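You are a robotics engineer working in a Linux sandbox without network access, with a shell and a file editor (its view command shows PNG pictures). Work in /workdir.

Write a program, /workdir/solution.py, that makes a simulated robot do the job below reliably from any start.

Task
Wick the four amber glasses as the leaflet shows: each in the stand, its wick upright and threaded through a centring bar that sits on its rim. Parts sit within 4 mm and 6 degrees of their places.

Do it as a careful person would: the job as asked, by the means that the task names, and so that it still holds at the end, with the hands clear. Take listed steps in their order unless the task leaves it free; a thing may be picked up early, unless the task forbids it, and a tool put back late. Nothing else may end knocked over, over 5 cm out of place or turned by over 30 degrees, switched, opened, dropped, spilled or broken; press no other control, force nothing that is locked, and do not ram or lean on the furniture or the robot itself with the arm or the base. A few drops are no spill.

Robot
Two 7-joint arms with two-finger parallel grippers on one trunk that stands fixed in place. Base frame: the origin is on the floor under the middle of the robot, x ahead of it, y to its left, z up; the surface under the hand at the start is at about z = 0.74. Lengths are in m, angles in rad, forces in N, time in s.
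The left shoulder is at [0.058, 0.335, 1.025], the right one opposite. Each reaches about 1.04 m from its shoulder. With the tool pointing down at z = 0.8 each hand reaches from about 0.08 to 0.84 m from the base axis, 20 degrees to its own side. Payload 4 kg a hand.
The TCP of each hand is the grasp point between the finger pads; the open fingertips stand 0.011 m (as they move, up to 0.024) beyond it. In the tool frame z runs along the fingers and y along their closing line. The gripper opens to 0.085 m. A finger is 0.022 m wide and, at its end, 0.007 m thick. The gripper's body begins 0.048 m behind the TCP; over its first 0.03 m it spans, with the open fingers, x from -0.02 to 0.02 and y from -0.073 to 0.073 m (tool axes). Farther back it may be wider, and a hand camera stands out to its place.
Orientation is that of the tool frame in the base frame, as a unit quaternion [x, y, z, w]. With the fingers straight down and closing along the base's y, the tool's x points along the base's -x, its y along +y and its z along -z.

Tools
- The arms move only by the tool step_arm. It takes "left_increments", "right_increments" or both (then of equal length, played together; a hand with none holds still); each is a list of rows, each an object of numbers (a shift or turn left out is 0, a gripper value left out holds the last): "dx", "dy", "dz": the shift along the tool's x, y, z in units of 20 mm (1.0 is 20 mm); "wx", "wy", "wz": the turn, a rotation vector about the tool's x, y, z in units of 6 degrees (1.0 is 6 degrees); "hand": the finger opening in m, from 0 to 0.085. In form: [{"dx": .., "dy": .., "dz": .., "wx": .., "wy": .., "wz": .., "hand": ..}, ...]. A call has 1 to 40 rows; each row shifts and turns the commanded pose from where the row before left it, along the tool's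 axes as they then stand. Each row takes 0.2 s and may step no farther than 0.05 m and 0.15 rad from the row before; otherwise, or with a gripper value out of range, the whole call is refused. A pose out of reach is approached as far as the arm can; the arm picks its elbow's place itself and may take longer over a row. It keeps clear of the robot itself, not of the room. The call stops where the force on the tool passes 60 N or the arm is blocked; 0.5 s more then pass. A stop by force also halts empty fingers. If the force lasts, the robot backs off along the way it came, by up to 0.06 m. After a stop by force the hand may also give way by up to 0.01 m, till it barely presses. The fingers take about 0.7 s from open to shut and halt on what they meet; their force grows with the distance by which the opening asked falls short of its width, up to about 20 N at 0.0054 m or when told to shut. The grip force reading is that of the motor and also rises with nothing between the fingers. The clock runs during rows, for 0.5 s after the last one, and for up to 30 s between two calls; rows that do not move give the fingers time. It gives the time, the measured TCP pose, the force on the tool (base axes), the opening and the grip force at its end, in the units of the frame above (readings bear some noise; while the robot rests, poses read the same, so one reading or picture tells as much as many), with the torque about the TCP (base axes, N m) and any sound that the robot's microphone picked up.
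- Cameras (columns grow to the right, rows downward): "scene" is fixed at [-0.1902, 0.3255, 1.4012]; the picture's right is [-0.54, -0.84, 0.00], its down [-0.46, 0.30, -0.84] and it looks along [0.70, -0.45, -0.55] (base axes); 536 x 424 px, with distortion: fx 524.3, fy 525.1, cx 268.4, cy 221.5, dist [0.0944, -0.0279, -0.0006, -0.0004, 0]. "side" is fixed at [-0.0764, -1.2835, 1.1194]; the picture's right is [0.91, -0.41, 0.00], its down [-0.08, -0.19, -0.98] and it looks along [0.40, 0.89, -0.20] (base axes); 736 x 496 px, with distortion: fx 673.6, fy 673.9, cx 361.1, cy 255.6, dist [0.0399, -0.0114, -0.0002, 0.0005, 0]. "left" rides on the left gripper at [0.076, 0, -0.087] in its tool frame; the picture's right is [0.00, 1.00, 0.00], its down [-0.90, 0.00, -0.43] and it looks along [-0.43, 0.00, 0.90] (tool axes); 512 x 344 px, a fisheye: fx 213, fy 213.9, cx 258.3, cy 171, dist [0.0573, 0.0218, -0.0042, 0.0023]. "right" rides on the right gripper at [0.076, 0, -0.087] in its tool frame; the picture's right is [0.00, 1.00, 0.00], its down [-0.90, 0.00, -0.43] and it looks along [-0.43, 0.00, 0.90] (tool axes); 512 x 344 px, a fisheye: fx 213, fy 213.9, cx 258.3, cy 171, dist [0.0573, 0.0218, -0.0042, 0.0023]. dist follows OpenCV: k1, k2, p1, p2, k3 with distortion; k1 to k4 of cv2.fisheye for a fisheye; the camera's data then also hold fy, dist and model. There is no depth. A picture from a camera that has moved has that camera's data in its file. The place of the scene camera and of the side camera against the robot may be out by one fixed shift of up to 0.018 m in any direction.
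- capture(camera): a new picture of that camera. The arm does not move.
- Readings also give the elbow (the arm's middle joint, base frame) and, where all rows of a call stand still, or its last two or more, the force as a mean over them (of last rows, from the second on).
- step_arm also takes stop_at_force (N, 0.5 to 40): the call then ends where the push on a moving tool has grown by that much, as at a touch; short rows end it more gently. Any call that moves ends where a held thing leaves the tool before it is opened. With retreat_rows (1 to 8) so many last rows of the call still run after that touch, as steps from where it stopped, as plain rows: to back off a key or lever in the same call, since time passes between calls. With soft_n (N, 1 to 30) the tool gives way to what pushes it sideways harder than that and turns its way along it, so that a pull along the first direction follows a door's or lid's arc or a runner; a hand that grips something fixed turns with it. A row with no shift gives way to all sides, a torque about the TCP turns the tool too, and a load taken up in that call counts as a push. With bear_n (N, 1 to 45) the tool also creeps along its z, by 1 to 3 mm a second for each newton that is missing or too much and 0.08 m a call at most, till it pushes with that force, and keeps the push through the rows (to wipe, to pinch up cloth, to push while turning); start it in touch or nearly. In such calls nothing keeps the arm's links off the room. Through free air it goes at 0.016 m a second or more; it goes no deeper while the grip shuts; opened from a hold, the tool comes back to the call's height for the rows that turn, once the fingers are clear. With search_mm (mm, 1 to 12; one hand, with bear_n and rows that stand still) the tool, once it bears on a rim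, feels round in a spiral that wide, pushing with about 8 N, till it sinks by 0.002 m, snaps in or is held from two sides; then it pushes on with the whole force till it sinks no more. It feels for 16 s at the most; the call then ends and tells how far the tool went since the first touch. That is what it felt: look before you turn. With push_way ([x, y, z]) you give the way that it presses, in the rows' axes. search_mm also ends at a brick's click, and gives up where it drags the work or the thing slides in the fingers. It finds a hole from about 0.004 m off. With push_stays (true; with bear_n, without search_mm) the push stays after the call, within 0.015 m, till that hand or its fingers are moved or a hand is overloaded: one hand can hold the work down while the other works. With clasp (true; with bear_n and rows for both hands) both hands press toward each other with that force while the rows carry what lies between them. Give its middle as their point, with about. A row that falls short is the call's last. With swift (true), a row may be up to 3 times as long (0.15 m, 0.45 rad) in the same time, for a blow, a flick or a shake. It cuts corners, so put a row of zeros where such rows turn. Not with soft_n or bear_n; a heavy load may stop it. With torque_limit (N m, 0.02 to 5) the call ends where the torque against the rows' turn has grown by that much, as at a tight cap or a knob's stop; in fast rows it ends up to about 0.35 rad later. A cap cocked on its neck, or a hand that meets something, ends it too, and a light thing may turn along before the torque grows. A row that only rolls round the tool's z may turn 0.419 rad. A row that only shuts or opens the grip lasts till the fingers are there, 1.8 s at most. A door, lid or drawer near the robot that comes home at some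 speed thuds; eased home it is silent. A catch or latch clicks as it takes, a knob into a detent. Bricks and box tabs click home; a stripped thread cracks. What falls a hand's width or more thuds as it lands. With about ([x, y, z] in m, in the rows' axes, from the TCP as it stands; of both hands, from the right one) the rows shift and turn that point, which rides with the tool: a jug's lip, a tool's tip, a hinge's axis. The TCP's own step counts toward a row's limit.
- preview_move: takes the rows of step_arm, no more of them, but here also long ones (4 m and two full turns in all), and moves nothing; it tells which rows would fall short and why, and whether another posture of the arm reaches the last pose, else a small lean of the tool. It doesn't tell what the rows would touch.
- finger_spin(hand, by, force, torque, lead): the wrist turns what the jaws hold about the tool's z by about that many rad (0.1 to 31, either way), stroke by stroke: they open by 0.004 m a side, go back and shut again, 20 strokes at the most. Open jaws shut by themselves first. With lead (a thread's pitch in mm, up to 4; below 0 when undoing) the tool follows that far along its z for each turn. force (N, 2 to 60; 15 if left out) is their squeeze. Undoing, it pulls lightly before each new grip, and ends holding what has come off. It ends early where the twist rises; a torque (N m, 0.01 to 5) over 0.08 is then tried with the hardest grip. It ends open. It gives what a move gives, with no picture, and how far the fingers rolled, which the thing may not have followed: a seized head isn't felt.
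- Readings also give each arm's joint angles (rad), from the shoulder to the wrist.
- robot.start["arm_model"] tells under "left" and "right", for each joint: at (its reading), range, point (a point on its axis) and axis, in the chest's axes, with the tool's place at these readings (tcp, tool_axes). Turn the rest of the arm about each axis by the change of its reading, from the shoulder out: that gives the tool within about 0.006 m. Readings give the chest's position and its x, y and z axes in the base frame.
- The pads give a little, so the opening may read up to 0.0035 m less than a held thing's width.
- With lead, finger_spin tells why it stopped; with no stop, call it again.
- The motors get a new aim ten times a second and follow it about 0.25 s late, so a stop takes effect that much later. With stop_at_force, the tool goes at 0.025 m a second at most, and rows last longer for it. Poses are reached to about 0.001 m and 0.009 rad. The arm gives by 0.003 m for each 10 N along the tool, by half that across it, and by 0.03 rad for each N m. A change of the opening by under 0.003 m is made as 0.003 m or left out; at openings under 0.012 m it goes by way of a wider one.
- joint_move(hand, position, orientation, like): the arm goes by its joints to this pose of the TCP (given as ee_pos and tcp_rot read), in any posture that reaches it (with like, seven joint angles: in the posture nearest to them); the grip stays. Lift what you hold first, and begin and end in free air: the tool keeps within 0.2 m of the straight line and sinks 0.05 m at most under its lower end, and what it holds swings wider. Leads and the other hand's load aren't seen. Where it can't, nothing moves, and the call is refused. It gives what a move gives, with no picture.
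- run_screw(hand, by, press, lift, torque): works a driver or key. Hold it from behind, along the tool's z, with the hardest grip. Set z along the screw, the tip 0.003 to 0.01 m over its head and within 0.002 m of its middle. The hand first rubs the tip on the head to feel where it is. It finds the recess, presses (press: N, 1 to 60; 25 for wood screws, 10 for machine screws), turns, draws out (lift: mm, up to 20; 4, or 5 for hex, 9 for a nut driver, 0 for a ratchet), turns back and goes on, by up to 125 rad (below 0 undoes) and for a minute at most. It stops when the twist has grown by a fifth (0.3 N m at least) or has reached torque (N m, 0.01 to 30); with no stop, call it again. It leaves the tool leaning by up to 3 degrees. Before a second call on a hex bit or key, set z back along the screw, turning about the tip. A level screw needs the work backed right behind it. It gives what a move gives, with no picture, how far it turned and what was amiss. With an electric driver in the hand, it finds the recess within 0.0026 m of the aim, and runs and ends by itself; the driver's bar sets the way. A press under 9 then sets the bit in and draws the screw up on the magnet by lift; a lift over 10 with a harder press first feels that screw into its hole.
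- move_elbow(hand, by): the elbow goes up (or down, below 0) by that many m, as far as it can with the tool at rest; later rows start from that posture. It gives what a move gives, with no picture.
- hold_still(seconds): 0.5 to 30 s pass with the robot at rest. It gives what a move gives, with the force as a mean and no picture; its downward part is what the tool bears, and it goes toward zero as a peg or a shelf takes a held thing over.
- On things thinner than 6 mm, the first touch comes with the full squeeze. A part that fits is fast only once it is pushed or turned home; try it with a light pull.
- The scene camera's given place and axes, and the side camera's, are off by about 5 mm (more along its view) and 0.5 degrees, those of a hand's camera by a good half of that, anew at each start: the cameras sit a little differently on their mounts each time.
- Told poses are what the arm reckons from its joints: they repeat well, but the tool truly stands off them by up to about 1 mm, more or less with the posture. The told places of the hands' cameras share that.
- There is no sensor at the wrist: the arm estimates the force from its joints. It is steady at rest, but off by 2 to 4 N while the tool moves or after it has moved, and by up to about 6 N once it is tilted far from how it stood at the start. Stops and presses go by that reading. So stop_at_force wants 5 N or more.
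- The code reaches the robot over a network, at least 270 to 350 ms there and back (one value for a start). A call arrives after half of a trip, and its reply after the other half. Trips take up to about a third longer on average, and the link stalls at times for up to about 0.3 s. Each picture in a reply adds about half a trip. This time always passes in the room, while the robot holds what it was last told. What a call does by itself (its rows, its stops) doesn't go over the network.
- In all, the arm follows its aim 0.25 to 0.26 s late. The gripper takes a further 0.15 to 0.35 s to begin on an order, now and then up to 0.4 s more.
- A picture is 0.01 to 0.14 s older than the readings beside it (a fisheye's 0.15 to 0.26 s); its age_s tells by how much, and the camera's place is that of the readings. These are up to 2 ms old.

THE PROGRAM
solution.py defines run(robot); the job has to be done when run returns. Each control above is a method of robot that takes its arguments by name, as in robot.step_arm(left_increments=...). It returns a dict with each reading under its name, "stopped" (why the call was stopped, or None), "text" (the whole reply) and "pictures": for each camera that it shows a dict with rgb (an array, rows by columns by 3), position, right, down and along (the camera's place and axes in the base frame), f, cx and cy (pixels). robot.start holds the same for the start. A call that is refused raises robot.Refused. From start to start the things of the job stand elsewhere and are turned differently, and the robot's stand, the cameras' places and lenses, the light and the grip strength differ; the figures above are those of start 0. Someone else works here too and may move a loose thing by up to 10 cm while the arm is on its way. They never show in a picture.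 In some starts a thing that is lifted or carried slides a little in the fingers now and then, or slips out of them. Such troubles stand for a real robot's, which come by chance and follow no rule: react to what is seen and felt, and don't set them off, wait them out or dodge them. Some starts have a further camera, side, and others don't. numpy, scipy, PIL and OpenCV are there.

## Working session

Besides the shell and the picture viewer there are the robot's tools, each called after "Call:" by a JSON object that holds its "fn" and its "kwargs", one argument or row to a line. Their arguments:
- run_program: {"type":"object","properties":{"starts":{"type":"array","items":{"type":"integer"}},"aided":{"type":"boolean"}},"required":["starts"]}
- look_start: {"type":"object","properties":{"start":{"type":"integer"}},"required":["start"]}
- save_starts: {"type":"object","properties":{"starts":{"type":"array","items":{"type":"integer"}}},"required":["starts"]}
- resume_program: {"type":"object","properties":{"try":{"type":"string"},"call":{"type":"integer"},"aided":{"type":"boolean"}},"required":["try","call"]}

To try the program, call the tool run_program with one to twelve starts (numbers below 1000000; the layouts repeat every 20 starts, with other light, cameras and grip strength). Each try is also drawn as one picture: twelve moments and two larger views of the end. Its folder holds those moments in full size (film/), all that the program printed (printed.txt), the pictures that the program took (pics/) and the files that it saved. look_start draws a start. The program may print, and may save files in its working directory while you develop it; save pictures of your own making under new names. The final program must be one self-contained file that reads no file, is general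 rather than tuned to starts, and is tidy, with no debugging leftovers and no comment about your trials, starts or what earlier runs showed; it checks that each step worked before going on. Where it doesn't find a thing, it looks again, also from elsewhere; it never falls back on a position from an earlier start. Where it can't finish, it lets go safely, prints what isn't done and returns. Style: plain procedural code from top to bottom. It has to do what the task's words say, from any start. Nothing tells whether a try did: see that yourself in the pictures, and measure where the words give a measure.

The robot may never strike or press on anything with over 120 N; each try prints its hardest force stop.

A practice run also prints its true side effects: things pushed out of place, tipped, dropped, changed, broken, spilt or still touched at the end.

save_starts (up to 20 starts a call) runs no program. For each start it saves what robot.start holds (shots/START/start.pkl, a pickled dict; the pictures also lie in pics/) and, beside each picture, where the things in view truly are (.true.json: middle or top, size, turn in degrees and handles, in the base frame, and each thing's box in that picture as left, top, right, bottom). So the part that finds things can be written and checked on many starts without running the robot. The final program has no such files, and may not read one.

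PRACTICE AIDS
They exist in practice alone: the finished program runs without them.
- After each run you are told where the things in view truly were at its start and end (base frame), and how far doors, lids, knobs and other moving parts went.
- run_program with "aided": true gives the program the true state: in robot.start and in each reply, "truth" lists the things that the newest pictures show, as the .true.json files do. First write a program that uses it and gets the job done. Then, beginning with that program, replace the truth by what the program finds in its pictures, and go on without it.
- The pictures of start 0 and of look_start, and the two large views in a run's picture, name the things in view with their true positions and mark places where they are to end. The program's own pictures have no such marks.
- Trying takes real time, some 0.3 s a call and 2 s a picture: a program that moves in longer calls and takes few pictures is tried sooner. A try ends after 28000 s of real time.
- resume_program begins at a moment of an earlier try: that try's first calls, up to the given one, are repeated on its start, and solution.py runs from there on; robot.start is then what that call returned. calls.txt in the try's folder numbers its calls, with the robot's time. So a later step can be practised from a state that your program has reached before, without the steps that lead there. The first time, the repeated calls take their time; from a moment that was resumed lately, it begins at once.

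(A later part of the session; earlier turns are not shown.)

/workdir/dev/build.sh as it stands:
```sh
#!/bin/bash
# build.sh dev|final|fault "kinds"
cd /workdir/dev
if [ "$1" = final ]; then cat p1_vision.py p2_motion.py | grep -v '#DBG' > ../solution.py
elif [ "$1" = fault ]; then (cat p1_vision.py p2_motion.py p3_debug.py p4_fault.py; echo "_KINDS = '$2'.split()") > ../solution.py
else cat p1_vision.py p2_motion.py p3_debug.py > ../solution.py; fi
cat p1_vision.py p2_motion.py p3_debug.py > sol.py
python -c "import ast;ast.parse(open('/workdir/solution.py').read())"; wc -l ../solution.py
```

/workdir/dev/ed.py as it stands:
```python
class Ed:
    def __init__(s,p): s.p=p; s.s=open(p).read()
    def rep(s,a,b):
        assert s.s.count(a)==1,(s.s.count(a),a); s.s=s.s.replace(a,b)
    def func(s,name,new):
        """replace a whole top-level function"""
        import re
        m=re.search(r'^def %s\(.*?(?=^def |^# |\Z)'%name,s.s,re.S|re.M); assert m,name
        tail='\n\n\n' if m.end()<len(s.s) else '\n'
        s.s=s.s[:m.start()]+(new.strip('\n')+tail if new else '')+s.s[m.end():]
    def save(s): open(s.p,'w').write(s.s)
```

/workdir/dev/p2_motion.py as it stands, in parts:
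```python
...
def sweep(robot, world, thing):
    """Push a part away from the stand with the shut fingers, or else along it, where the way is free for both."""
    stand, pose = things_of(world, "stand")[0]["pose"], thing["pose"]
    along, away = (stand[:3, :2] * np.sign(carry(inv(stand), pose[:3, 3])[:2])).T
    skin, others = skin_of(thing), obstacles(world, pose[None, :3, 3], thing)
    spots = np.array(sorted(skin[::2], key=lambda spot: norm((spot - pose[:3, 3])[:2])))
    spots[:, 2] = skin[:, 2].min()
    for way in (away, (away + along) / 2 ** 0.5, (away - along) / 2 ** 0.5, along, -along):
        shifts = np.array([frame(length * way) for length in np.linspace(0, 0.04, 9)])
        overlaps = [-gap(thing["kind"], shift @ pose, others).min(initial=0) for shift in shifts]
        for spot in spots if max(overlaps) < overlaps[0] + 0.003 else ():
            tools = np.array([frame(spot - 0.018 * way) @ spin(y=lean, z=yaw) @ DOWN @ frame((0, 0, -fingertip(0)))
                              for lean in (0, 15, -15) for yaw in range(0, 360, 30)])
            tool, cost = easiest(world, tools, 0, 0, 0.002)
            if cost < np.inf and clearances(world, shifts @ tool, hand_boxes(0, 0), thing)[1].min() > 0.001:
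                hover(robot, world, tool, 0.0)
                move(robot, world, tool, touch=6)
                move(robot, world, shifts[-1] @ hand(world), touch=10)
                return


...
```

```bash
cd /workdir/dev; export OMP_NUM_THREADS=1 OPENBLAS_NUM_THREADS=1
python - <<'E'
from ed import Ed
e=Ed('p2_motion.py')
e.rep("(away + along) / 2 ** 0.5, (away - along) / 2 ** 0.5, along, -along)","(away + along) / 2 ** 0.5, along, (away - along) / 2 ** 0.5, -along)")
e.save()
E
cp p2_motion.py p2_v28.py; cp p1_vision.py p1_v28.py; ./build.sh final; python t_sweep.py; cd ..; awk 'length>120' solution.py; grep -n "note(\|DBG\|open(\|pickle\|truth" solution.py; python -m pyflakes solution.py 2>&1 | head; sed -n 1,60p solution.py
```

```text
1194 ../solution.py
mid plan inf 3.3s (0.5067 -0.0925 0.7755 yaw0 lean15) [-28.3 -28.3   0. ]
b plan inf 4.6s (0.5059 -0.1255 0.7755 yaw-0 lean15) [  0. -40.   0.]
c plan inf 4.4s (0.4977 -0.1766 0.7755 yaw-150 lean15) [  0. -40.   0.]
end plan inf 4.3s (0.5075 -0.2124 0.7735 yaw0 lean0) [  0. -40.   0.]
end2 plan 44.7 1.6s (0.5405 -0.3009 0.7755 yaw-90 lean15) [-40.   0.   0.]
back plan inf 4.8s (0.6275 -0.1486 0.7735 yaw-180 lean0) [ 0. 40.  0.]
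back2 plan inf 3.3s (0.6322 -0.1574 0.7755 yaw0 lean15) [  0. -40.   0.]
touch plan inf 3.0s (0.5038 -0.1426 0.7755 yaw0 lean15) [ 0. 40.  0.]
on stand plan 22.0 5.4s None None
on stand2 plan 1.6 5.9s None None
on edge plan 22.6 5.8s None None
python3.13: No module named pyflakes
"""Wick four amber glasses: the glasses go into the stand, a wick into each, and a centring bar over each wick.

The right arm does the work and sees with its hand camera. Poses are 4 x 4 matrices in the base frame;
a thing's own frame has its origin in its middle, x along its length and z towards its top.
"""
from itertools import product

import cv2
import numpy as np
from numpy.linalg import inv, norm
from scipy.spatial.transform import Rotation

TABLE = 0.74
SIZE = {  # length, width, height, radius of the corners
    "board": (0.8, 0.32, 0.009, 0.001),
    "stand": (0.32, 0.084, 0.028, 0.008),
    "glass": (0.052, 0.052, 0.055, 0.026),
    "wick": (0.02, 0.02, 0.0855, 0.01),
    "bar": (0.064, 0.016, 0.014, 0.003),
}
LIP = 0.0233  # the inner radius of a glass's rim
POCKETS = (-0.117, -0.039, 0.039, 0.117)  # along the stand
SEAT = {"glass": 0.0295, "wick": 0.0508, "bar": 0.059}  # a part's middle over the stand's middle
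PARTS = ("glass", "wick", "bar")  # in the leaflet's order
REACHES = (7, 5, 4, 3, 2, 1.5)  # how many pixels aside an edge is sought, round by round
LEAST_MATCH = 0.35  # the share of a part's edges that a close look must show
POSSIBLE, SURE = 0.42, 0.6  # merits of a sighting
SHOULDER = np.array([0.058, -0.335, 1.025])
DOWN = np.diag([-1.0, 1.0, -1.0, 1.0])  # the tool pointing down, its camera on the robot's side
OPEN = 0.085
SPARE = {"glass": 0.011, "wick": 0.011, "bar": 0.006}  # opening to let go; at a bar, more would catch the rim


# Geometry

def turn(vector):
    return Rotation.from_rotvec(vector).as_matrix()


def spin(x=0.0, y=0.0, z=0.0):
    """Pose turned by so many degrees about z, then about its own y and x."""
    return frame(axes=Rotation.from_euler("ZYX", (z, y, x), degrees=True).as_matrix())


def frame(place=(0, 0, 0), axes=np.eye(3)):
    pose = np.eye(4)
    pose[:3, :3], pose[:3, 3] = axes, place
    return pose


def nudge(six):
    return frame(six[:3], turn(six[3:]))


def raised(pose, by):
    return frame((0, 0, by)) @ pose


def carry(pose, points):
    """Points of a pose's own frame, in the frame that the pose is given in."""
```

Call:
{"fn": "run_program", "kwargs": {
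  "starts": [260,261,262,263,264,265,266,267,268,269,270,271]
}}

```text
start 260: the program ran to its end; ended at 624 s after 258 calls; force stops 0; side effects: none; picture: runs/032_start260/film.png
truly, at the start (base frame, m): amber glass middle [0.473, 0.194, 0.777], turned -1.0 degrees; long wick middle [0.503, -0.385, 0.792], turned -90.0 degrees; centring bar middle [0.277, -0.189, 0.756], turned 134.0 degrees; amber glass middle [0.389, 0.103, 0.777], turned 70.0 degrees; long wick middle [0.503, -0.46, 0.792], turned -90.0 degrees; centring bar middle [0.418, -0.516, 0.756], turned -170.0 degrees; amber glass middle [0.329, -0.009, 0.777], turned 125.0 degrees; long wick middle [0.433, -0.385, 0.792], turned -90.0 degrees; centring bar middle [0.288, -0.247, 0.756], turned 13.0 degrees; amber glass middle [0.329, -0.107, 0.777], turned 54.0 degrees; long wick middle [0.433, -0.46, 0.792], turned -90.0 degrees; centring bar middle [0.342, -0.534, 0.756], turned -56.0 degrees; pouring stand middle [0.468, -0.17, 0.763], turned -90.0 degrees; blue work board middle [0.403, -0.17, 0.744], turned -90.0 degrees; candle batch leaflet middle [0.727, -0.193, 0.873], turned -87.0 degrees
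truly, at the end (base frame, m): amber glass middle [0.468, -0.053, 0.793], turned -1.0 degrees; long wick middle [0.467, -0.053, 0.814], turned -90.0 degrees; centring bar middle [0.467, -0.052, 0.822], turned 0.0 degrees; amber glass middle [0.467, -0.131, 0.793], turned 25.0 degrees; long wick middle [0.467, -0.209, 0.814], turned -90.0 degrees; centring bar middle [0.467, -0.208, 0.822], turned -180.0 degrees; amber glass middle [0.468, -0.21, 0.793], turned 125.0 degrees; long wick middle [0.468, -0.131, 0.814], turned -60.0 degrees; centring bar middle [0.468, -0.131, 0.822], turned -180.0 degrees; amber glass middle [0.468, -0.287, 0.793], turned 54.0 degrees; long wick middle [0.468, -0.287, 0.814], turned -90.0 degrees; centring bar middle [0.469, -0.288, 0.822], turned 180.0 degrees; pouring stand middle [0.468, -0.17, 0.763], turned -90.0 degrees; blue work board middle [0.403, -0.17, 0.744], turned -90.0 degrees; candle batch leaflet middle [0.727, -0.193, 0.873], turned -87.0 degrees
Not done: nothing

start 261: the program ran to its end; ended at 633 s after 262 calls; force stops 0; side effects: none; picture: runs/032_start261/film.png
truly, at the start (base frame, m): amber glass middle [0.368, 0.133, 0.777], turned -4.0 degrees; long wick middle [0.553, -0.385, 0.792], turned -90.0 degrees; centring bar middle [0.423, -0.26, 0.756], turned -119.0 degrees; amber glass middle [0.405, 0.214, 0.777], turned -13.0 degrees; long wick middle [0.553, -0.46, 0.792], turned -90.0 degrees; centring bar middle [0.33, -0.449, 0.756], turned -55.0 degrees; amber glass middle [0.411, -0.016, 0.777], turned 14.0 degrees; long wick middle [0.483, -0.385, 0.792], turned -90.0 degrees; centring bar middle [0.32, -0.139, 0.756], turned -78.0 degrees; amber glass middle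 [0.57, 0.222, 0.777], turned -35.0 degrees; long wick middle [0.483, -0.46, 0.792], turned -90.0 degrees; centring bar middle [0.482, -0.515, 0.756], turned 83.0 degrees; pouring stand middle [0.518, -0.17, 0.763], turned -90.0 degrees; blue work board middle [0.453, -0.17, 0.744], turned -90.0 degrees; candle batch leaflet middle [0.756, -0.2, 0.873], turned -89.0 degrees
truly, at the end (base frame, m): amber glass middle [0.517, -0.208, 0.793], turned -4.0 degrees; long wick middle [0.518, -0.054, 0.814], turned -90.0 degrees; centring bar middle [0.518, -0.131, 0.822], turned 0.0 degrees; amber glass middle [0.518, -0.131, 0.793], turned 32.0 degrees; long wick middle [0.519, -0.288, 0.814], turned -90.0 degrees; centring bar middle [0.518, -0.288, 0.822], turned 0.0 degrees; amber glass middle [0.518, -0.287, 0.793], turned 45.0 degrees; long wick middle [0.518, -0.131, 0.814], turned -90.0 degrees; centring bar middle [0.518, -0.053, 0.822], turned 0.0 degrees; amber glass middle [0.518, -0.054, 0.793], turned 26.0 degrees; long wick middle [0.518, -0.209, 0.814], turned -90.0 degrees; centring bar middle [0.517, -0.208, 0.822], turned 0.0 degrees; pouring stand middle [0.518, -0.17, 0.763], turned -90.0 degrees; blue work board middle [0.453, -0.17, 0.744], turned -90.0 degrees; candle batch leaflet middle [0.756, -0.2, 0.873], turned -89.0 degrees
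Not done: nothing

start 262: the program ran to its end; ended at 708 s after 300 calls; force stops 0; side effects: none; picture: runs/032_start262/film.png
truly, at the start (base frame, m): amber glass middle [0.577, 0.1, 0.777], turned 96.0 degrees; long wick middle [0.553, -0.385, 0.792], turned -90.0 degrees; centring bar middle [0.36, -0.111, 0.756], turned 167.0 degrees; amber glass middle [0.45, 0.229, 0.777], turned -169.0 degrees; long wick middle [0.553, -0.46, 0.792], turned -90.0 degrees; centring bar middle [0.619, -0.504, 0.752], turned -55.0 degrees; amber glass middle [0.421, -0.011, 0.777], turned 93.0 degrees; long wick middle [0.483, -0.385, 0.792], turned -90.0 degrees; centring bar middle [0.342, -0.5, 0.756], turned 98.0 degrees; amber glass middle [0.384, 0.069, 0.777], turned 5.0 degrees; long wick middle [0.483, -0.46, 0.792], turned -90.0 degrees; centring bar middle [0.423, -0.489, 0.756], turned -92.0 degrees; pouring stand middle [0.518, -0.17, 0.763], turned -90.0 degrees; blue work board middle [0.453, -0.17, 0.744], turned -90.0 degrees; candle batch leaflet middle [0.776, -0.149, 0.873], turned -95.0 degrees
truly, at the end (base frame, m): amber glass middle [0.518, -0.13, 0.793], turned 95.0 degrees; long wick middle [0.517, -0.131, 0.814], turned -90.0 degrees; centring bar middle [0.519, -0.288, 0.822], turned 0.0 degrees; amber glass middle [0.518, -0.053, 0.793], turned -169.0 degrees; long wick middle [0.517, -0.209, 0.814], turned -90.0 degrees; centring bar middle [0.518, -0.208, 0.822], turned 180.0 degrees; amber glass middle [0.518, -0.287, 0.793], turned 93.0 degrees; long wick middle [0.519, -0.053, 0.814], turned -90.0 degrees; centring bar middle [0.517, -0.13, 0.822], turned -1.0 degrees; amber glass middle [0.518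, -0.209, 0.793], turned 6.0 degrees; long wick middle [0.518, -0.288, 0.814], turned -90.0 degrees; centring bar middle [0.519, -0.053, 0.822], turned 0.0 degrees; pouring stand middle [0.518, -0.17, 0.763], turned -90.0 degrees; blue work board middle [0.453, -0.17, 0.744], turned -90.0 degrees; candle batch leaflet middle [0.776, -0.149, 0.873], turned -95.0 degrees
Looking again: stopped in row 7 (right hand): the held thing left the tool; the commanded pose is now the measured one
Not done: nothing

start 263: the program ran to its end; ended at 631 s after 259 calls; force stops 0; side effects: none; picture: runs/032_start263/film.png
truly, at the start (base frame, m): amber glass middle [0.472, 0.213, 0.777], turned 51.0 degrees; long wick middle [0.603, -0.385, 0.792], turned -90.0 degrees; centring bar middle [0.42, -0.261, 0.756], turned -54.0 degrees; amber glass middle [0.415, 0.118, 0.777], turned 76.0 degrees; long wick middle [0.603, -0.46, 0.792], turned -90.0 degrees; centring bar middle [0.382, -0.145, 0.756], turned 93.0 degrees; amber glass middle [0.464, -0.143, 0.777], turned 131.0 degrees; long wick middle [0.533, -0.385, 0.792], turned -90.0 degrees; centring bar middle [0.399, -0.542, 0.756], turned -80.0 degrees; amber glass middle [0.418, -0.042, 0.777], turned -133.0 degrees; long wick middle [0.533, -0.46, 0.792], turned -90.0 degrees; centring bar middle [0.67, -0.491, 0.752], turned 135.0 degrees; pouring stand middle [0.568, -0.17, 0.763], turned -90.0 degrees; blue work board middle [0.503, -0.17, 0.744], turned -90.0 degrees; candle batch leaflet middle [0.824, -0.205, 0.873], turned -93.0 degrees
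truly, at the end (base frame, m): amber glass middle [0.567, -0.052, 0.793], turned 6.0 degrees; long wick middle [0.568, -0.052, 0.814], turned -90.0 degrees; centring bar middle [0.569, -0.13, 0.822], turned -179.0 degrees; amber glass middle [0.568, -0.13, 0.793], turned 31.0 degrees; long wick middle [0.569, -0.288, 0.814], turned -75.0 degrees; centring bar middle [0.568, -0.053, 0.822], turned 180.0 degrees; amber glass middle [0.568, -0.287, 0.793], turned 131.0 degrees; long wick middle [0.569, -0.129, 0.814], turned -90.0 degrees; centring bar middle [0.568, -0.21, 0.822], turned -180.0 degrees; amber glass middle [0.568, -0.21, 0.793], turned -133.0 degrees; long wick middle [0.567, -0.209, 0.814], turned -90.0 degrees; centring bar middle [0.568, -0.287, 0.822], turned 0.0 degrees; pouring stand middle [0.568, -0.17, 0.763], turned -90.0 degrees; blue work board middle [0.503, -0.17, 0.744], turned -90.0 degrees; candle batch leaflet middle [0.824, -0.205, 0.873], turned -93.0 degrees
Not done: nothing

start 264: the program ran to its end; ended at 616 s after 263 calls; force stops 0; side effects: none; picture: runs/032_start264/film.png
truly, at the start (base frame, m): amber glass middle [0.46, 0.215, 0.777], turned -177.0 degrees; long wick middle [0.553, -0.335, 0.792], turned -90.0 degrees; centring bar middle [0.409, -0.207, 0.756], turned -144.0 degrees; amber glass middle [0.553, 0.267, 0.777], turned -52.0 degrees; long wick middle [0.553, -0.41, 0.792], turned -90.0 degrees; centring bar middle [0.4, -0.144, 0.756], turned 158.0 degrees; amber glass middle [0.418, 0.124, 0.777], turned 139.0 degrees; long wick middle [0.483, -0.335, 0.792], turned -90.0 degrees; centring bar middle [0.359, -0.083, 0.756], turned 165.0 degrees; amber glass middle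 [0.537, 0.175, 0.777], turned -18.0 degrees; long wick middle [0.483, -0.41, 0.792], turned -90.0 degrees; centring bar middle [0.418, -0.451, 0.756], turned -68.0 degrees; blue work board middle [0.453, -0.12, 0.744], turned -90.0 degrees; pouring stand middle [0.518, -0.12, 0.763], turned -90.0 degrees; candle batch leaflet middle [0.758, -0.073, 0.873], turned -88.0 degrees
truly, at the end (base frame, m): amber glass middle [0.518, -0.08, 0.793], turned 138.0 degrees; long wick middle [0.518, -0.003, 0.814], turned -44.0 degrees; centring bar middle [0.519, -0.159, 0.822], turned 0.0 degrees; amber glass middle [0.518, -0.003, 0.793], turned -67.0 degrees; long wick middle [0.519, -0.16, 0.814], turned -60.0 degrees; centring bar middle [0.518, -0.081, 0.822], turned -180.0 degrees; amber glass middle [0.518, -0.237, 0.793], turned 169.0 degrees; long wick middle [0.518, -0.082, 0.814], turned -90.0 degrees; centring bar middle [0.518, -0.003, 0.822], turned 180.0 degrees; amber glass middle [0.519, -0.159, 0.793], turned -18.0 degrees; long wick middle [0.519, -0.237, 0.814], turned -90.0 degrees; centring bar middle [0.519, -0.236, 0.822], turned 0.0 degrees; pouring stand middle [0.518, -0.12, 0.763], turned -90.0 degrees; blue work board middle [0.453, -0.12, 0.744], turned -90.0 degrees; candle batch leaflet middle [0.758, -0.073, 0.873], turned -88.0 degrees
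Not done: nothing

start 265: the program ran to its end; ended at 687 s after 307 calls; force stops 0; side effects: none; picture: runs/032_start265/film.png
truly, at the start (base frame, m): amber glass middle [0.542, 0.106, 0.777], turned 125.0 degrees; long wick middle [0.503, -0.385, 0.792], turned -90.0 degrees; centring bar middle [0.51, -0.546, 0.756], turned -29.0 degrees; amber glass middle [0.463, 0.199, 0.777], turned -117.0 degrees; long wick middle [0.503, -0.46, 0.792], turned -90.0 degrees; centring bar middle [0.468, -0.425, 0.756], turned 89.0 degrees; amber glass middle [0.277, -0.114, 0.777], turned 162.0 degrees; long wick middle [0.433, -0.385, 0.792], turned -90.0 degrees; centring bar middle [0.287, -0.363, 0.756], turned -149.0 degrees; amber glass middle [0.335, 0.07, 0.777], turned 45.0 degrees; long wick middle [0.433, -0.46, 0.792], turned -90.0 degrees; centring bar middle [0.363, -0.507, 0.756], turned -42.0 degrees; pouring stand middle [0.468, -0.17, 0.763], turned -90.0 degrees; candle batch leaflet middle [0.726, -0.14, 0.873], turned -92.0 degrees; blue work board middle [0.403, -0.17, 0.744], turned -90.0 degrees
truly, at the end (base frame, m): amber glass middle [0.468, -0.131, 0.793], turned 109.0 degrees; long wick middle [0.469, -0.053, 0.814], turned -90.0 degrees; centring bar middle [0.468, -0.286, 0.822], turned 0.0 degrees; amber glass middle [0.468, -0.052, 0.793], turned -116.0 degrees; long wick middle [0.468, -0.286, 0.814], turned -90.0 degrees; centring bar middle [0.469, -0.052, 0.822], turned 0.0 degrees; amber glass middle [0.468, -0.286, 0.793], turned 162.0 degrees; long wick middle [0.468, -0.132, 0.814], turned -90.0 degrees; centring bar middle [0.468, -0.132, 0.822], turned 180.0 degrees; amber glass middle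 [0.468, -0.209, 0.793], turned 45.0 degrees; long wick middle [0.468, -0.209, 0.814], turned -90.0 degrees; centring bar middle [0.468, -0.208, 0.822], turned 0.0 degrees; pouring stand middle [0.468, -0.17, 0.763], turned -90.0 degrees; blue work board middle [0.403, -0.17, 0.744], turned -90.0 degrees; candle batch leaflet middle [0.726, -0.14, 0.873], turned -92.0 degrees
Looking again: stopped in row 5 (right hand): the held thing left the tool; the commanded pose is now the measured one
Not done: nothing

start 266: the program ran to its end; ended at 595 s after 259 calls; force stops 0; side effects: none; picture: runs/032_start266/film.png
truly, at the start (base frame, m): amber glass middle [0.314, -0.169, 0.777], turned -108.0 degrees; long wick middle [0.503, -0.385, 0.792], turned -90.0 degrees; centring bar middle [0.366, -0.401, 0.756], turned -99.0 degrees; amber glass middle [0.418, 0.215, 0.777], turned 18.0 degrees; long wick middle [0.503, -0.46, 0.792], turned -90.0 degrees; centring bar middle [0.272, -0.366, 0.756], turned 19.0 degrees; amber glass middle [0.47, 0.054, 0.777], turned 71.0 degrees; long wick middle [0.433, -0.385, 0.792], turned -90.0 degrees; centring bar middle [0.561, -0.535, 0.756], turned 95.0 degrees; amber glass middle [0.337, 0.084, 0.777], turned 17.0 degrees; long wick middle [0.433, -0.46, 0.792], turned -90.0 degrees; centring bar middle [0.311, -0.466, 0.756], turned -128.0 degrees; pouring stand middle [0.468, -0.17, 0.763], turned -90.0 degrees; candle batch leaflet middle [0.711, -0.222, 0.873], turned -81.0 degrees; blue work board middle [0.403, -0.17, 0.744], turned -90.0 degrees
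truly, at the end (base frame, m): amber glass middle [0.468, -0.286, 0.793], turned -108.0 degrees; long wick middle [0.469, -0.054, 0.814], turned -90.0 degrees; centring bar middle [0.468, -0.053, 0.822], turned -179.0 degrees; amber glass middle [0.468, -0.054, 0.793], turned 17.0 degrees; long wick middle [0.468, -0.287, 0.814], turned -90.0 degrees; centring bar middle [0.468, -0.209, 0.822], turned 0.0 degrees; amber glass middle [0.469, -0.209, 0.793], turned 71.0 degrees; long wick middle [0.469, -0.132, 0.814], turned -60.0 degrees; centring bar middle [0.468, -0.287, 0.822], turned 179.0 degrees; amber glass middle [0.468, -0.132, 0.793], turned 62.0 degrees; long wick middle [0.469, -0.209, 0.814], turned -90.0 degrees; centring bar middle [0.469, -0.131, 0.822], turned 180.0 degrees; pouring stand middle [0.468, -0.17, 0.763], turned -90.0 degrees; blue work board middle [0.403, -0.17, 0.744], turned -90.0 degrees; candle batch leaflet middle [0.711, -0.222, 0.873], turned -81.0 degrees
Not done: nothing

start 267: the program ran to its end; ended at 668 s after 286 calls; force stops 0; side effects: none; picture: runs/032_start267/film.png
truly, at the start (base frame, m): amber glass middle [0.374, 0.109, 0.777], turned -110.0 degrees; long wick middle [0.503, -0.385, 0.792], turned -90.0 degrees; centring bar middle [0.262, -0.347, 0.756], turned -39.0 degrees; amber glass middle [0.575, 0.141, 0.774], turned 81.0 degrees; long wick middle [0.503, -0.46, 0.792], turned -90.0 degrees; centring bar middle [0.246, -0.165, 0.756], turned -72.0 degrees; amber glass middle [0.487, 0.177, 0.777], turned 15.0 degrees; long wick middle [0.433, -0.385, 0.792], turned -90.0 degrees; centring bar middle [0.367, -0.451, 0.756], turned -145.0 degrees; amber glass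 middle [0.343, -0.087, 0.777], turned -15.0 degrees; long wick middle [0.433, -0.46, 0.792], turned -90.0 degrees; centring bar middle [0.367, -0.538, 0.756], turned 37.0 degrees; pouring stand middle [0.468, -0.17, 0.763], turned -90.0 degrees; candle batch leaflet middle [0.699, -0.235, 0.873], turned -91.0 degrees; blue work board middle [0.403, -0.17, 0.744], turned -90.0 degrees
truly, at the end (base frame, m): amber glass middle [0.469, -0.21, 0.793], turned -110.0 degrees; long wick middle [0.468, -0.052, 0.814], turned -90.0 degrees; centring bar middle [0.469, -0.287, 0.822], turned -1.0 degrees; amber glass middle [0.468, -0.052, 0.793], turned 20.0 degrees; long wick middle [0.469, -0.288, 0.814], turned -91.0 degrees; centring bar middle [0.467, -0.052, 0.822], turned 0.0 degrees; amber glass middle [0.469, -0.132, 0.793], turned -30.0 degrees; long wick middle [0.468, -0.131, 0.814], turned -59.0 degrees; centring bar middle [0.468, -0.131, 0.822], turned 0.0 degrees; amber glass middle [0.469, -0.287, 0.793], turned -16.0 degrees; long wick middle [0.469, -0.211, 0.814], turned -90.0 degrees; centring bar middle [0.468, -0.21, 0.822], turned 0.0 degrees; pouring stand middle [0.468, -0.17, 0.763], turned -90.0 degrees; blue work board middle [0.403, -0.17, 0.744], turned -90.0 degrees; candle batch leaflet middle [0.699, -0.235, 0.873], turned -91.0 degrees
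Not done: nothing

start 268: the program ran to its end; ended at 593 s after 258 calls; force stops 0; side effects: none; picture: runs/032_start268/film.png
truly, at the start (base frame, m): amber glass middle [0.299, 0.137, 0.777], turned -29.0 degrees; long wick middle [0.503, -0.385, 0.792], turned -90.0 degrees; centring bar middle [0.276, -0.27, 0.756], turned -168.0 degrees; amber glass middle [0.431, 0.193, 0.777], turned -152.0 degrees; long wick middle [0.503, -0.46, 0.792], turned -90.0 degrees; centring bar middle [0.266, -0.07, 0.756], turned 157.0 degrees; amber glass middle [0.299, -0.003, 0.777], turned 170.0 degrees; long wick middle [0.433, -0.385, 0.792], turned -90.0 degrees; centring bar middle [0.297, -0.406, 0.756], turned 24.0 degrees; amber glass middle [0.347, -0.113, 0.777], turned -54.0 degrees; long wick middle [0.433, -0.46, 0.792], turned -90.0 degrees; centring bar middle [0.322, -0.554, 0.756], turned -113.0 degrees; pouring stand middle [0.468, -0.17, 0.763], turned -90.0 degrees; candle batch leaflet middle [0.688, -0.13, 0.873], turned -90.0 degrees; blue work board middle [0.403, -0.17, 0.744], turned -90.0 degrees
truly, at the end (base frame, m): amber glass middle [0.469, -0.131, 0.793], turned 16.0 degrees; long wick middle [0.469, -0.131, 0.814], turned -90.0 degrees; centring bar middle [0.469, -0.131, 0.822], turned 180.0 degrees; amber glass middle [0.469, -0.052, 0.793], turned -152.0 degrees; long wick middle [0.468, -0.287, 0.814], turned -91.0 degrees; centring bar middle [0.469, -0.052, 0.822], turned -180.0 degrees; amber glass middle [0.468, -0.209, 0.793], turned 171.0 degrees; long wick middle [0.469, -0.053, 0.814], turned -91.0 degrees; centring bar middle [0.469, -0.208, 0.822], turned 0.0 degrees; amber glass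 middle [0.468, -0.287, 0.793], turned -54.0 degrees; long wick middle [0.468, -0.208, 0.814], turned -90.0 degrees; centring bar middle [0.467, -0.286, 0.822], turned 0.0 degrees; pouring stand middle [0.468, -0.17, 0.763], turned -90.0 degrees; blue work board middle [0.403, -0.17, 0.744], turned -90.0 degrees; candle batch leaflet middle [0.688, -0.13, 0.873], turned -90.0 degrees
Not done: nothing

start 269: the program ran to its end; ended at 693 s after 301 calls; force stops 0; side effects: none; picture: runs/032_start269/film.png
truly, at the start (base frame, m): amber glass middle [0.285, 0.009, 0.777], turned 44.0 degrees; long wick middle [0.503, -0.385, 0.792], turned -90.0 degrees; centring bar middle [0.322, -0.217, 0.756], turned -100.0 degrees; amber glass middle [0.527, 0.188, 0.777], turned 135.0 degrees; long wick middle [0.503, -0.46, 0.792], turned -90.0 degrees; centring bar middle [0.555, -0.525, 0.756], turned -78.0 degrees; amber glass middle [0.509, 0.049, 0.777], turned -92.0 degrees; long wick middle [0.433, -0.385, 0.792], turned -90.0 degrees; centring bar middle [0.249, -0.404, 0.756], turned -113.0 degrees; amber glass middle [0.317, 0.185, 0.777], turned -151.0 degrees; long wick middle [0.433, -0.46, 0.792], turned -90.0 degrees; centring bar middle [0.45, -0.544, 0.756], turned 105.0 degrees; pouring stand middle [0.468, -0.17, 0.763], turned -90.0 degrees; candle batch leaflet middle [0.71, -0.141, 0.873], turned -86.0 degrees; blue work board middle [0.403, -0.17, 0.744], turned -90.0 degrees
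truly, at the end (base frame, m): amber glass middle [0.467, -0.21, 0.793], turned 45.0 degrees; long wick middle [0.469, -0.13, 0.814], turned -120.0 degrees; centring bar middle [0.467, -0.052, 0.822], turned 0.0 degrees; amber glass middle [0.467, -0.053, 0.793], turned 135.0 degrees; long wick middle [0.467, -0.287, 0.814], turned -99.0 degrees; centring bar middle [0.467, -0.21, 0.822], turned 0.0 degrees; amber glass middle [0.467, -0.287, 0.793], turned -92.0 degrees; long wick middle [0.467, -0.053, 0.814], turned -90.0 degrees; centring bar middle [0.466, -0.286, 0.822], turned 1.0 degrees; amber glass middle [0.468, -0.132, 0.793], turned 161.0 degrees; long wick middle [0.467, -0.209, 0.814], turned 165.0 degrees; centring bar middle [0.468, -0.131, 0.822], turned -180.0 degrees; pouring stand middle [0.468, -0.17, 0.763], turned -90.0 degrees; blue work board middle [0.403, -0.17, 0.744], turned -90.0 degrees; candle batch leaflet middle [0.71, -0.141, 0.873], turned -86.0 degrees
Looking again: stopped in row 5 (right hand): the held thing left the tool; the commanded pose is now the measured one
Not done: nothing

start 270: the program ran to its end; ended at 609 s after 264 calls; force stops 0; side effects: none; picture: runs/032_start270/film.png
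truly, at the start (base frame, m): amber glass middle [0.358, -0.141, 0.777], turned 94.0 degrees; long wick middle [0.503, -0.385, 0.792], turned -90.0 degrees; centring bar middle [0.319, -0.282, 0.756], turned 137.0 degrees; amber glass middle [0.512, 0.073, 0.777], turned -168.0 degrees; long wick middle [0.503, -0.46, 0.792], turned -90.0 degrees; centring bar middle [0.568, -0.459, 0.752], turned 46.0 degrees; amber glass middle [0.322, -0.03, 0.777], turned -121.0 degrees; long wick middle [0.433, -0.385, 0.792], turned -90.0 degrees; centring bar middle [0.262, -0.301, 0.756], turned -104.0 degrees; amber glass middle [0.444, 0.194, 0.777], turned 76.0 degrees; long wick middle [0.433, -0.46, 0.792], turned -90.0 degrees; centring bar middle [0.283, -0.175, 0.756], turned -67.0 degrees; pouring stand middle [0.468, -0.17, 0.763], turned -90.0 degrees; blue work board middle [0.403, -0.17, 0.744], turned -90.0 degrees; candle batch leaflet middle [0.705, -0.196, 0.873], turned -85.0 degrees
truly, at the end (base frame, m): amber glass middle [0.468, -0.288, 0.793], turned 95.0 degrees; long wick middle [0.467, -0.053, 0.814], turned -90.0 degrees; centring bar middle [0.468, -0.131, 0.822], turned -180.0 degrees; amber glass middle [0.468, -0.131, 0.793], turned 148.0 degrees; long wick middle [0.469, -0.209, 0.814], turned -90.0 degrees; centring bar middle [0.469, -0.287, 0.822], turned 0.0 degrees; amber glass middle [0.468, -0.21, 0.793], turned -120.0 degrees; long wick middle [0.468, -0.132, 0.814], turned -89.0 degrees; centring bar middle [0.469, -0.209, 0.822], turned -180.0 degrees; amber glass middle [0.468, -0.054, 0.793], turned 76.0 degrees; long wick middle [0.468, -0.287, 0.814], turned -90.0 degrees; centring bar middle [0.467, -0.054, 0.822],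 turned 180.0 degrees; pouring stand middle [0.468, -0.17, 0.763], turned -90.0 degrees; blue work board middle [0.403, -0.17, 0.744], turned -90.0 degrees; candle batch leaflet middle [0.705, -0.196, 0.873], turned -85.0 degrees
Not done: nothing

start 271: the program ran to its end; ended at 836 s after 357 calls; force stops 0; side effects: none; picture: runs/032_start271/film.png
truly, at the start (base frame, m): amber glass middle [0.612, 0.108, 0.777], turned -77.0 degrees; long wick middle [0.603, -0.335, 0.792], turned -90.0 degrees; centring bar middle [0.442, 0.005, 0.756], turned -91.0 degrees; amber glass middle [0.349, -0.015, 0.777], turned -129.0 degrees; long wick middle [0.603, -0.41, 0.792], turned -90.0 degrees; centring bar middle [0.376, -0.472, 0.756], turned 0.0 degrees; amber glass middle [0.482, 0.268, 0.777], turned 133.0 degrees; long wick middle [0.533, -0.335, 0.792], turned -90.0 degrees; centring bar middle [0.395, -0.165, 0.756], turned -16.0 degrees; amber glass middle [0.449, 0.176, 0.777], turned -17.0 degrees; long wick middle [0.533, -0.41, 0.792], turned -90.0 degrees; centring bar middle [0.608, -0.508, 0.756], turned 121.0 degrees; blue work board middle [0.503, -0.12, 0.744], turned -90.0 degrees; pouring stand middle [0.568, -0.12, 0.763], turned -90.0 degrees; candle batch leaflet middle [0.805, -0.149, 0.873], turned -82.0 degrees
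truly, at the end (base frame, m): amber glass middle [0.567, -0.159, 0.793], turned -77.0 degrees; long wick middle [0.568, -0.002, 0.814], turned -60.0 degrees; centring bar middle [0.568, -0.001, 0.822], turned -180.0 degrees; amber glass middle [0.568, -0.238, 0.793], turned -129.0 degrees; long wick middle [0.567, -0.159, 0.814], turned -90.0 degrees; centring bar middle [0.568, -0.236, 0.822], turned 0.0 degrees; amber glass middle [0.568, -0.002, 0.793], turned 165.0 degrees; long wick middle [0.568, -0.081, 0.814], turned -60.0 degrees; centring bar middle [0.568, -0.081, 0.822], turned 0.0 degrees; amber glass middle [0.568, -0.081, 0.793], turned 24.0 degrees; long wick middle [0.567, -0.237, 0.814], turned -90.0 degrees; centring bar middle [0.567, -0.159, 0.822], turned -180.0 degrees; pouring stand middle [0.568, -0.12, 0.763], turned -90.0 degrees; blue work board middle [0.503, -0.12, 0.744], turned -90.0 degrees; candle batch leaflet middle [0.805, -0.149, 0.873], turned -82.0 degrees
Looking again: a glass is not where it was seen
Looking again: stopped in row 5 (right hand): the held thing left the tool; the commanded pose is now the measured one
Not done: nothing
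```

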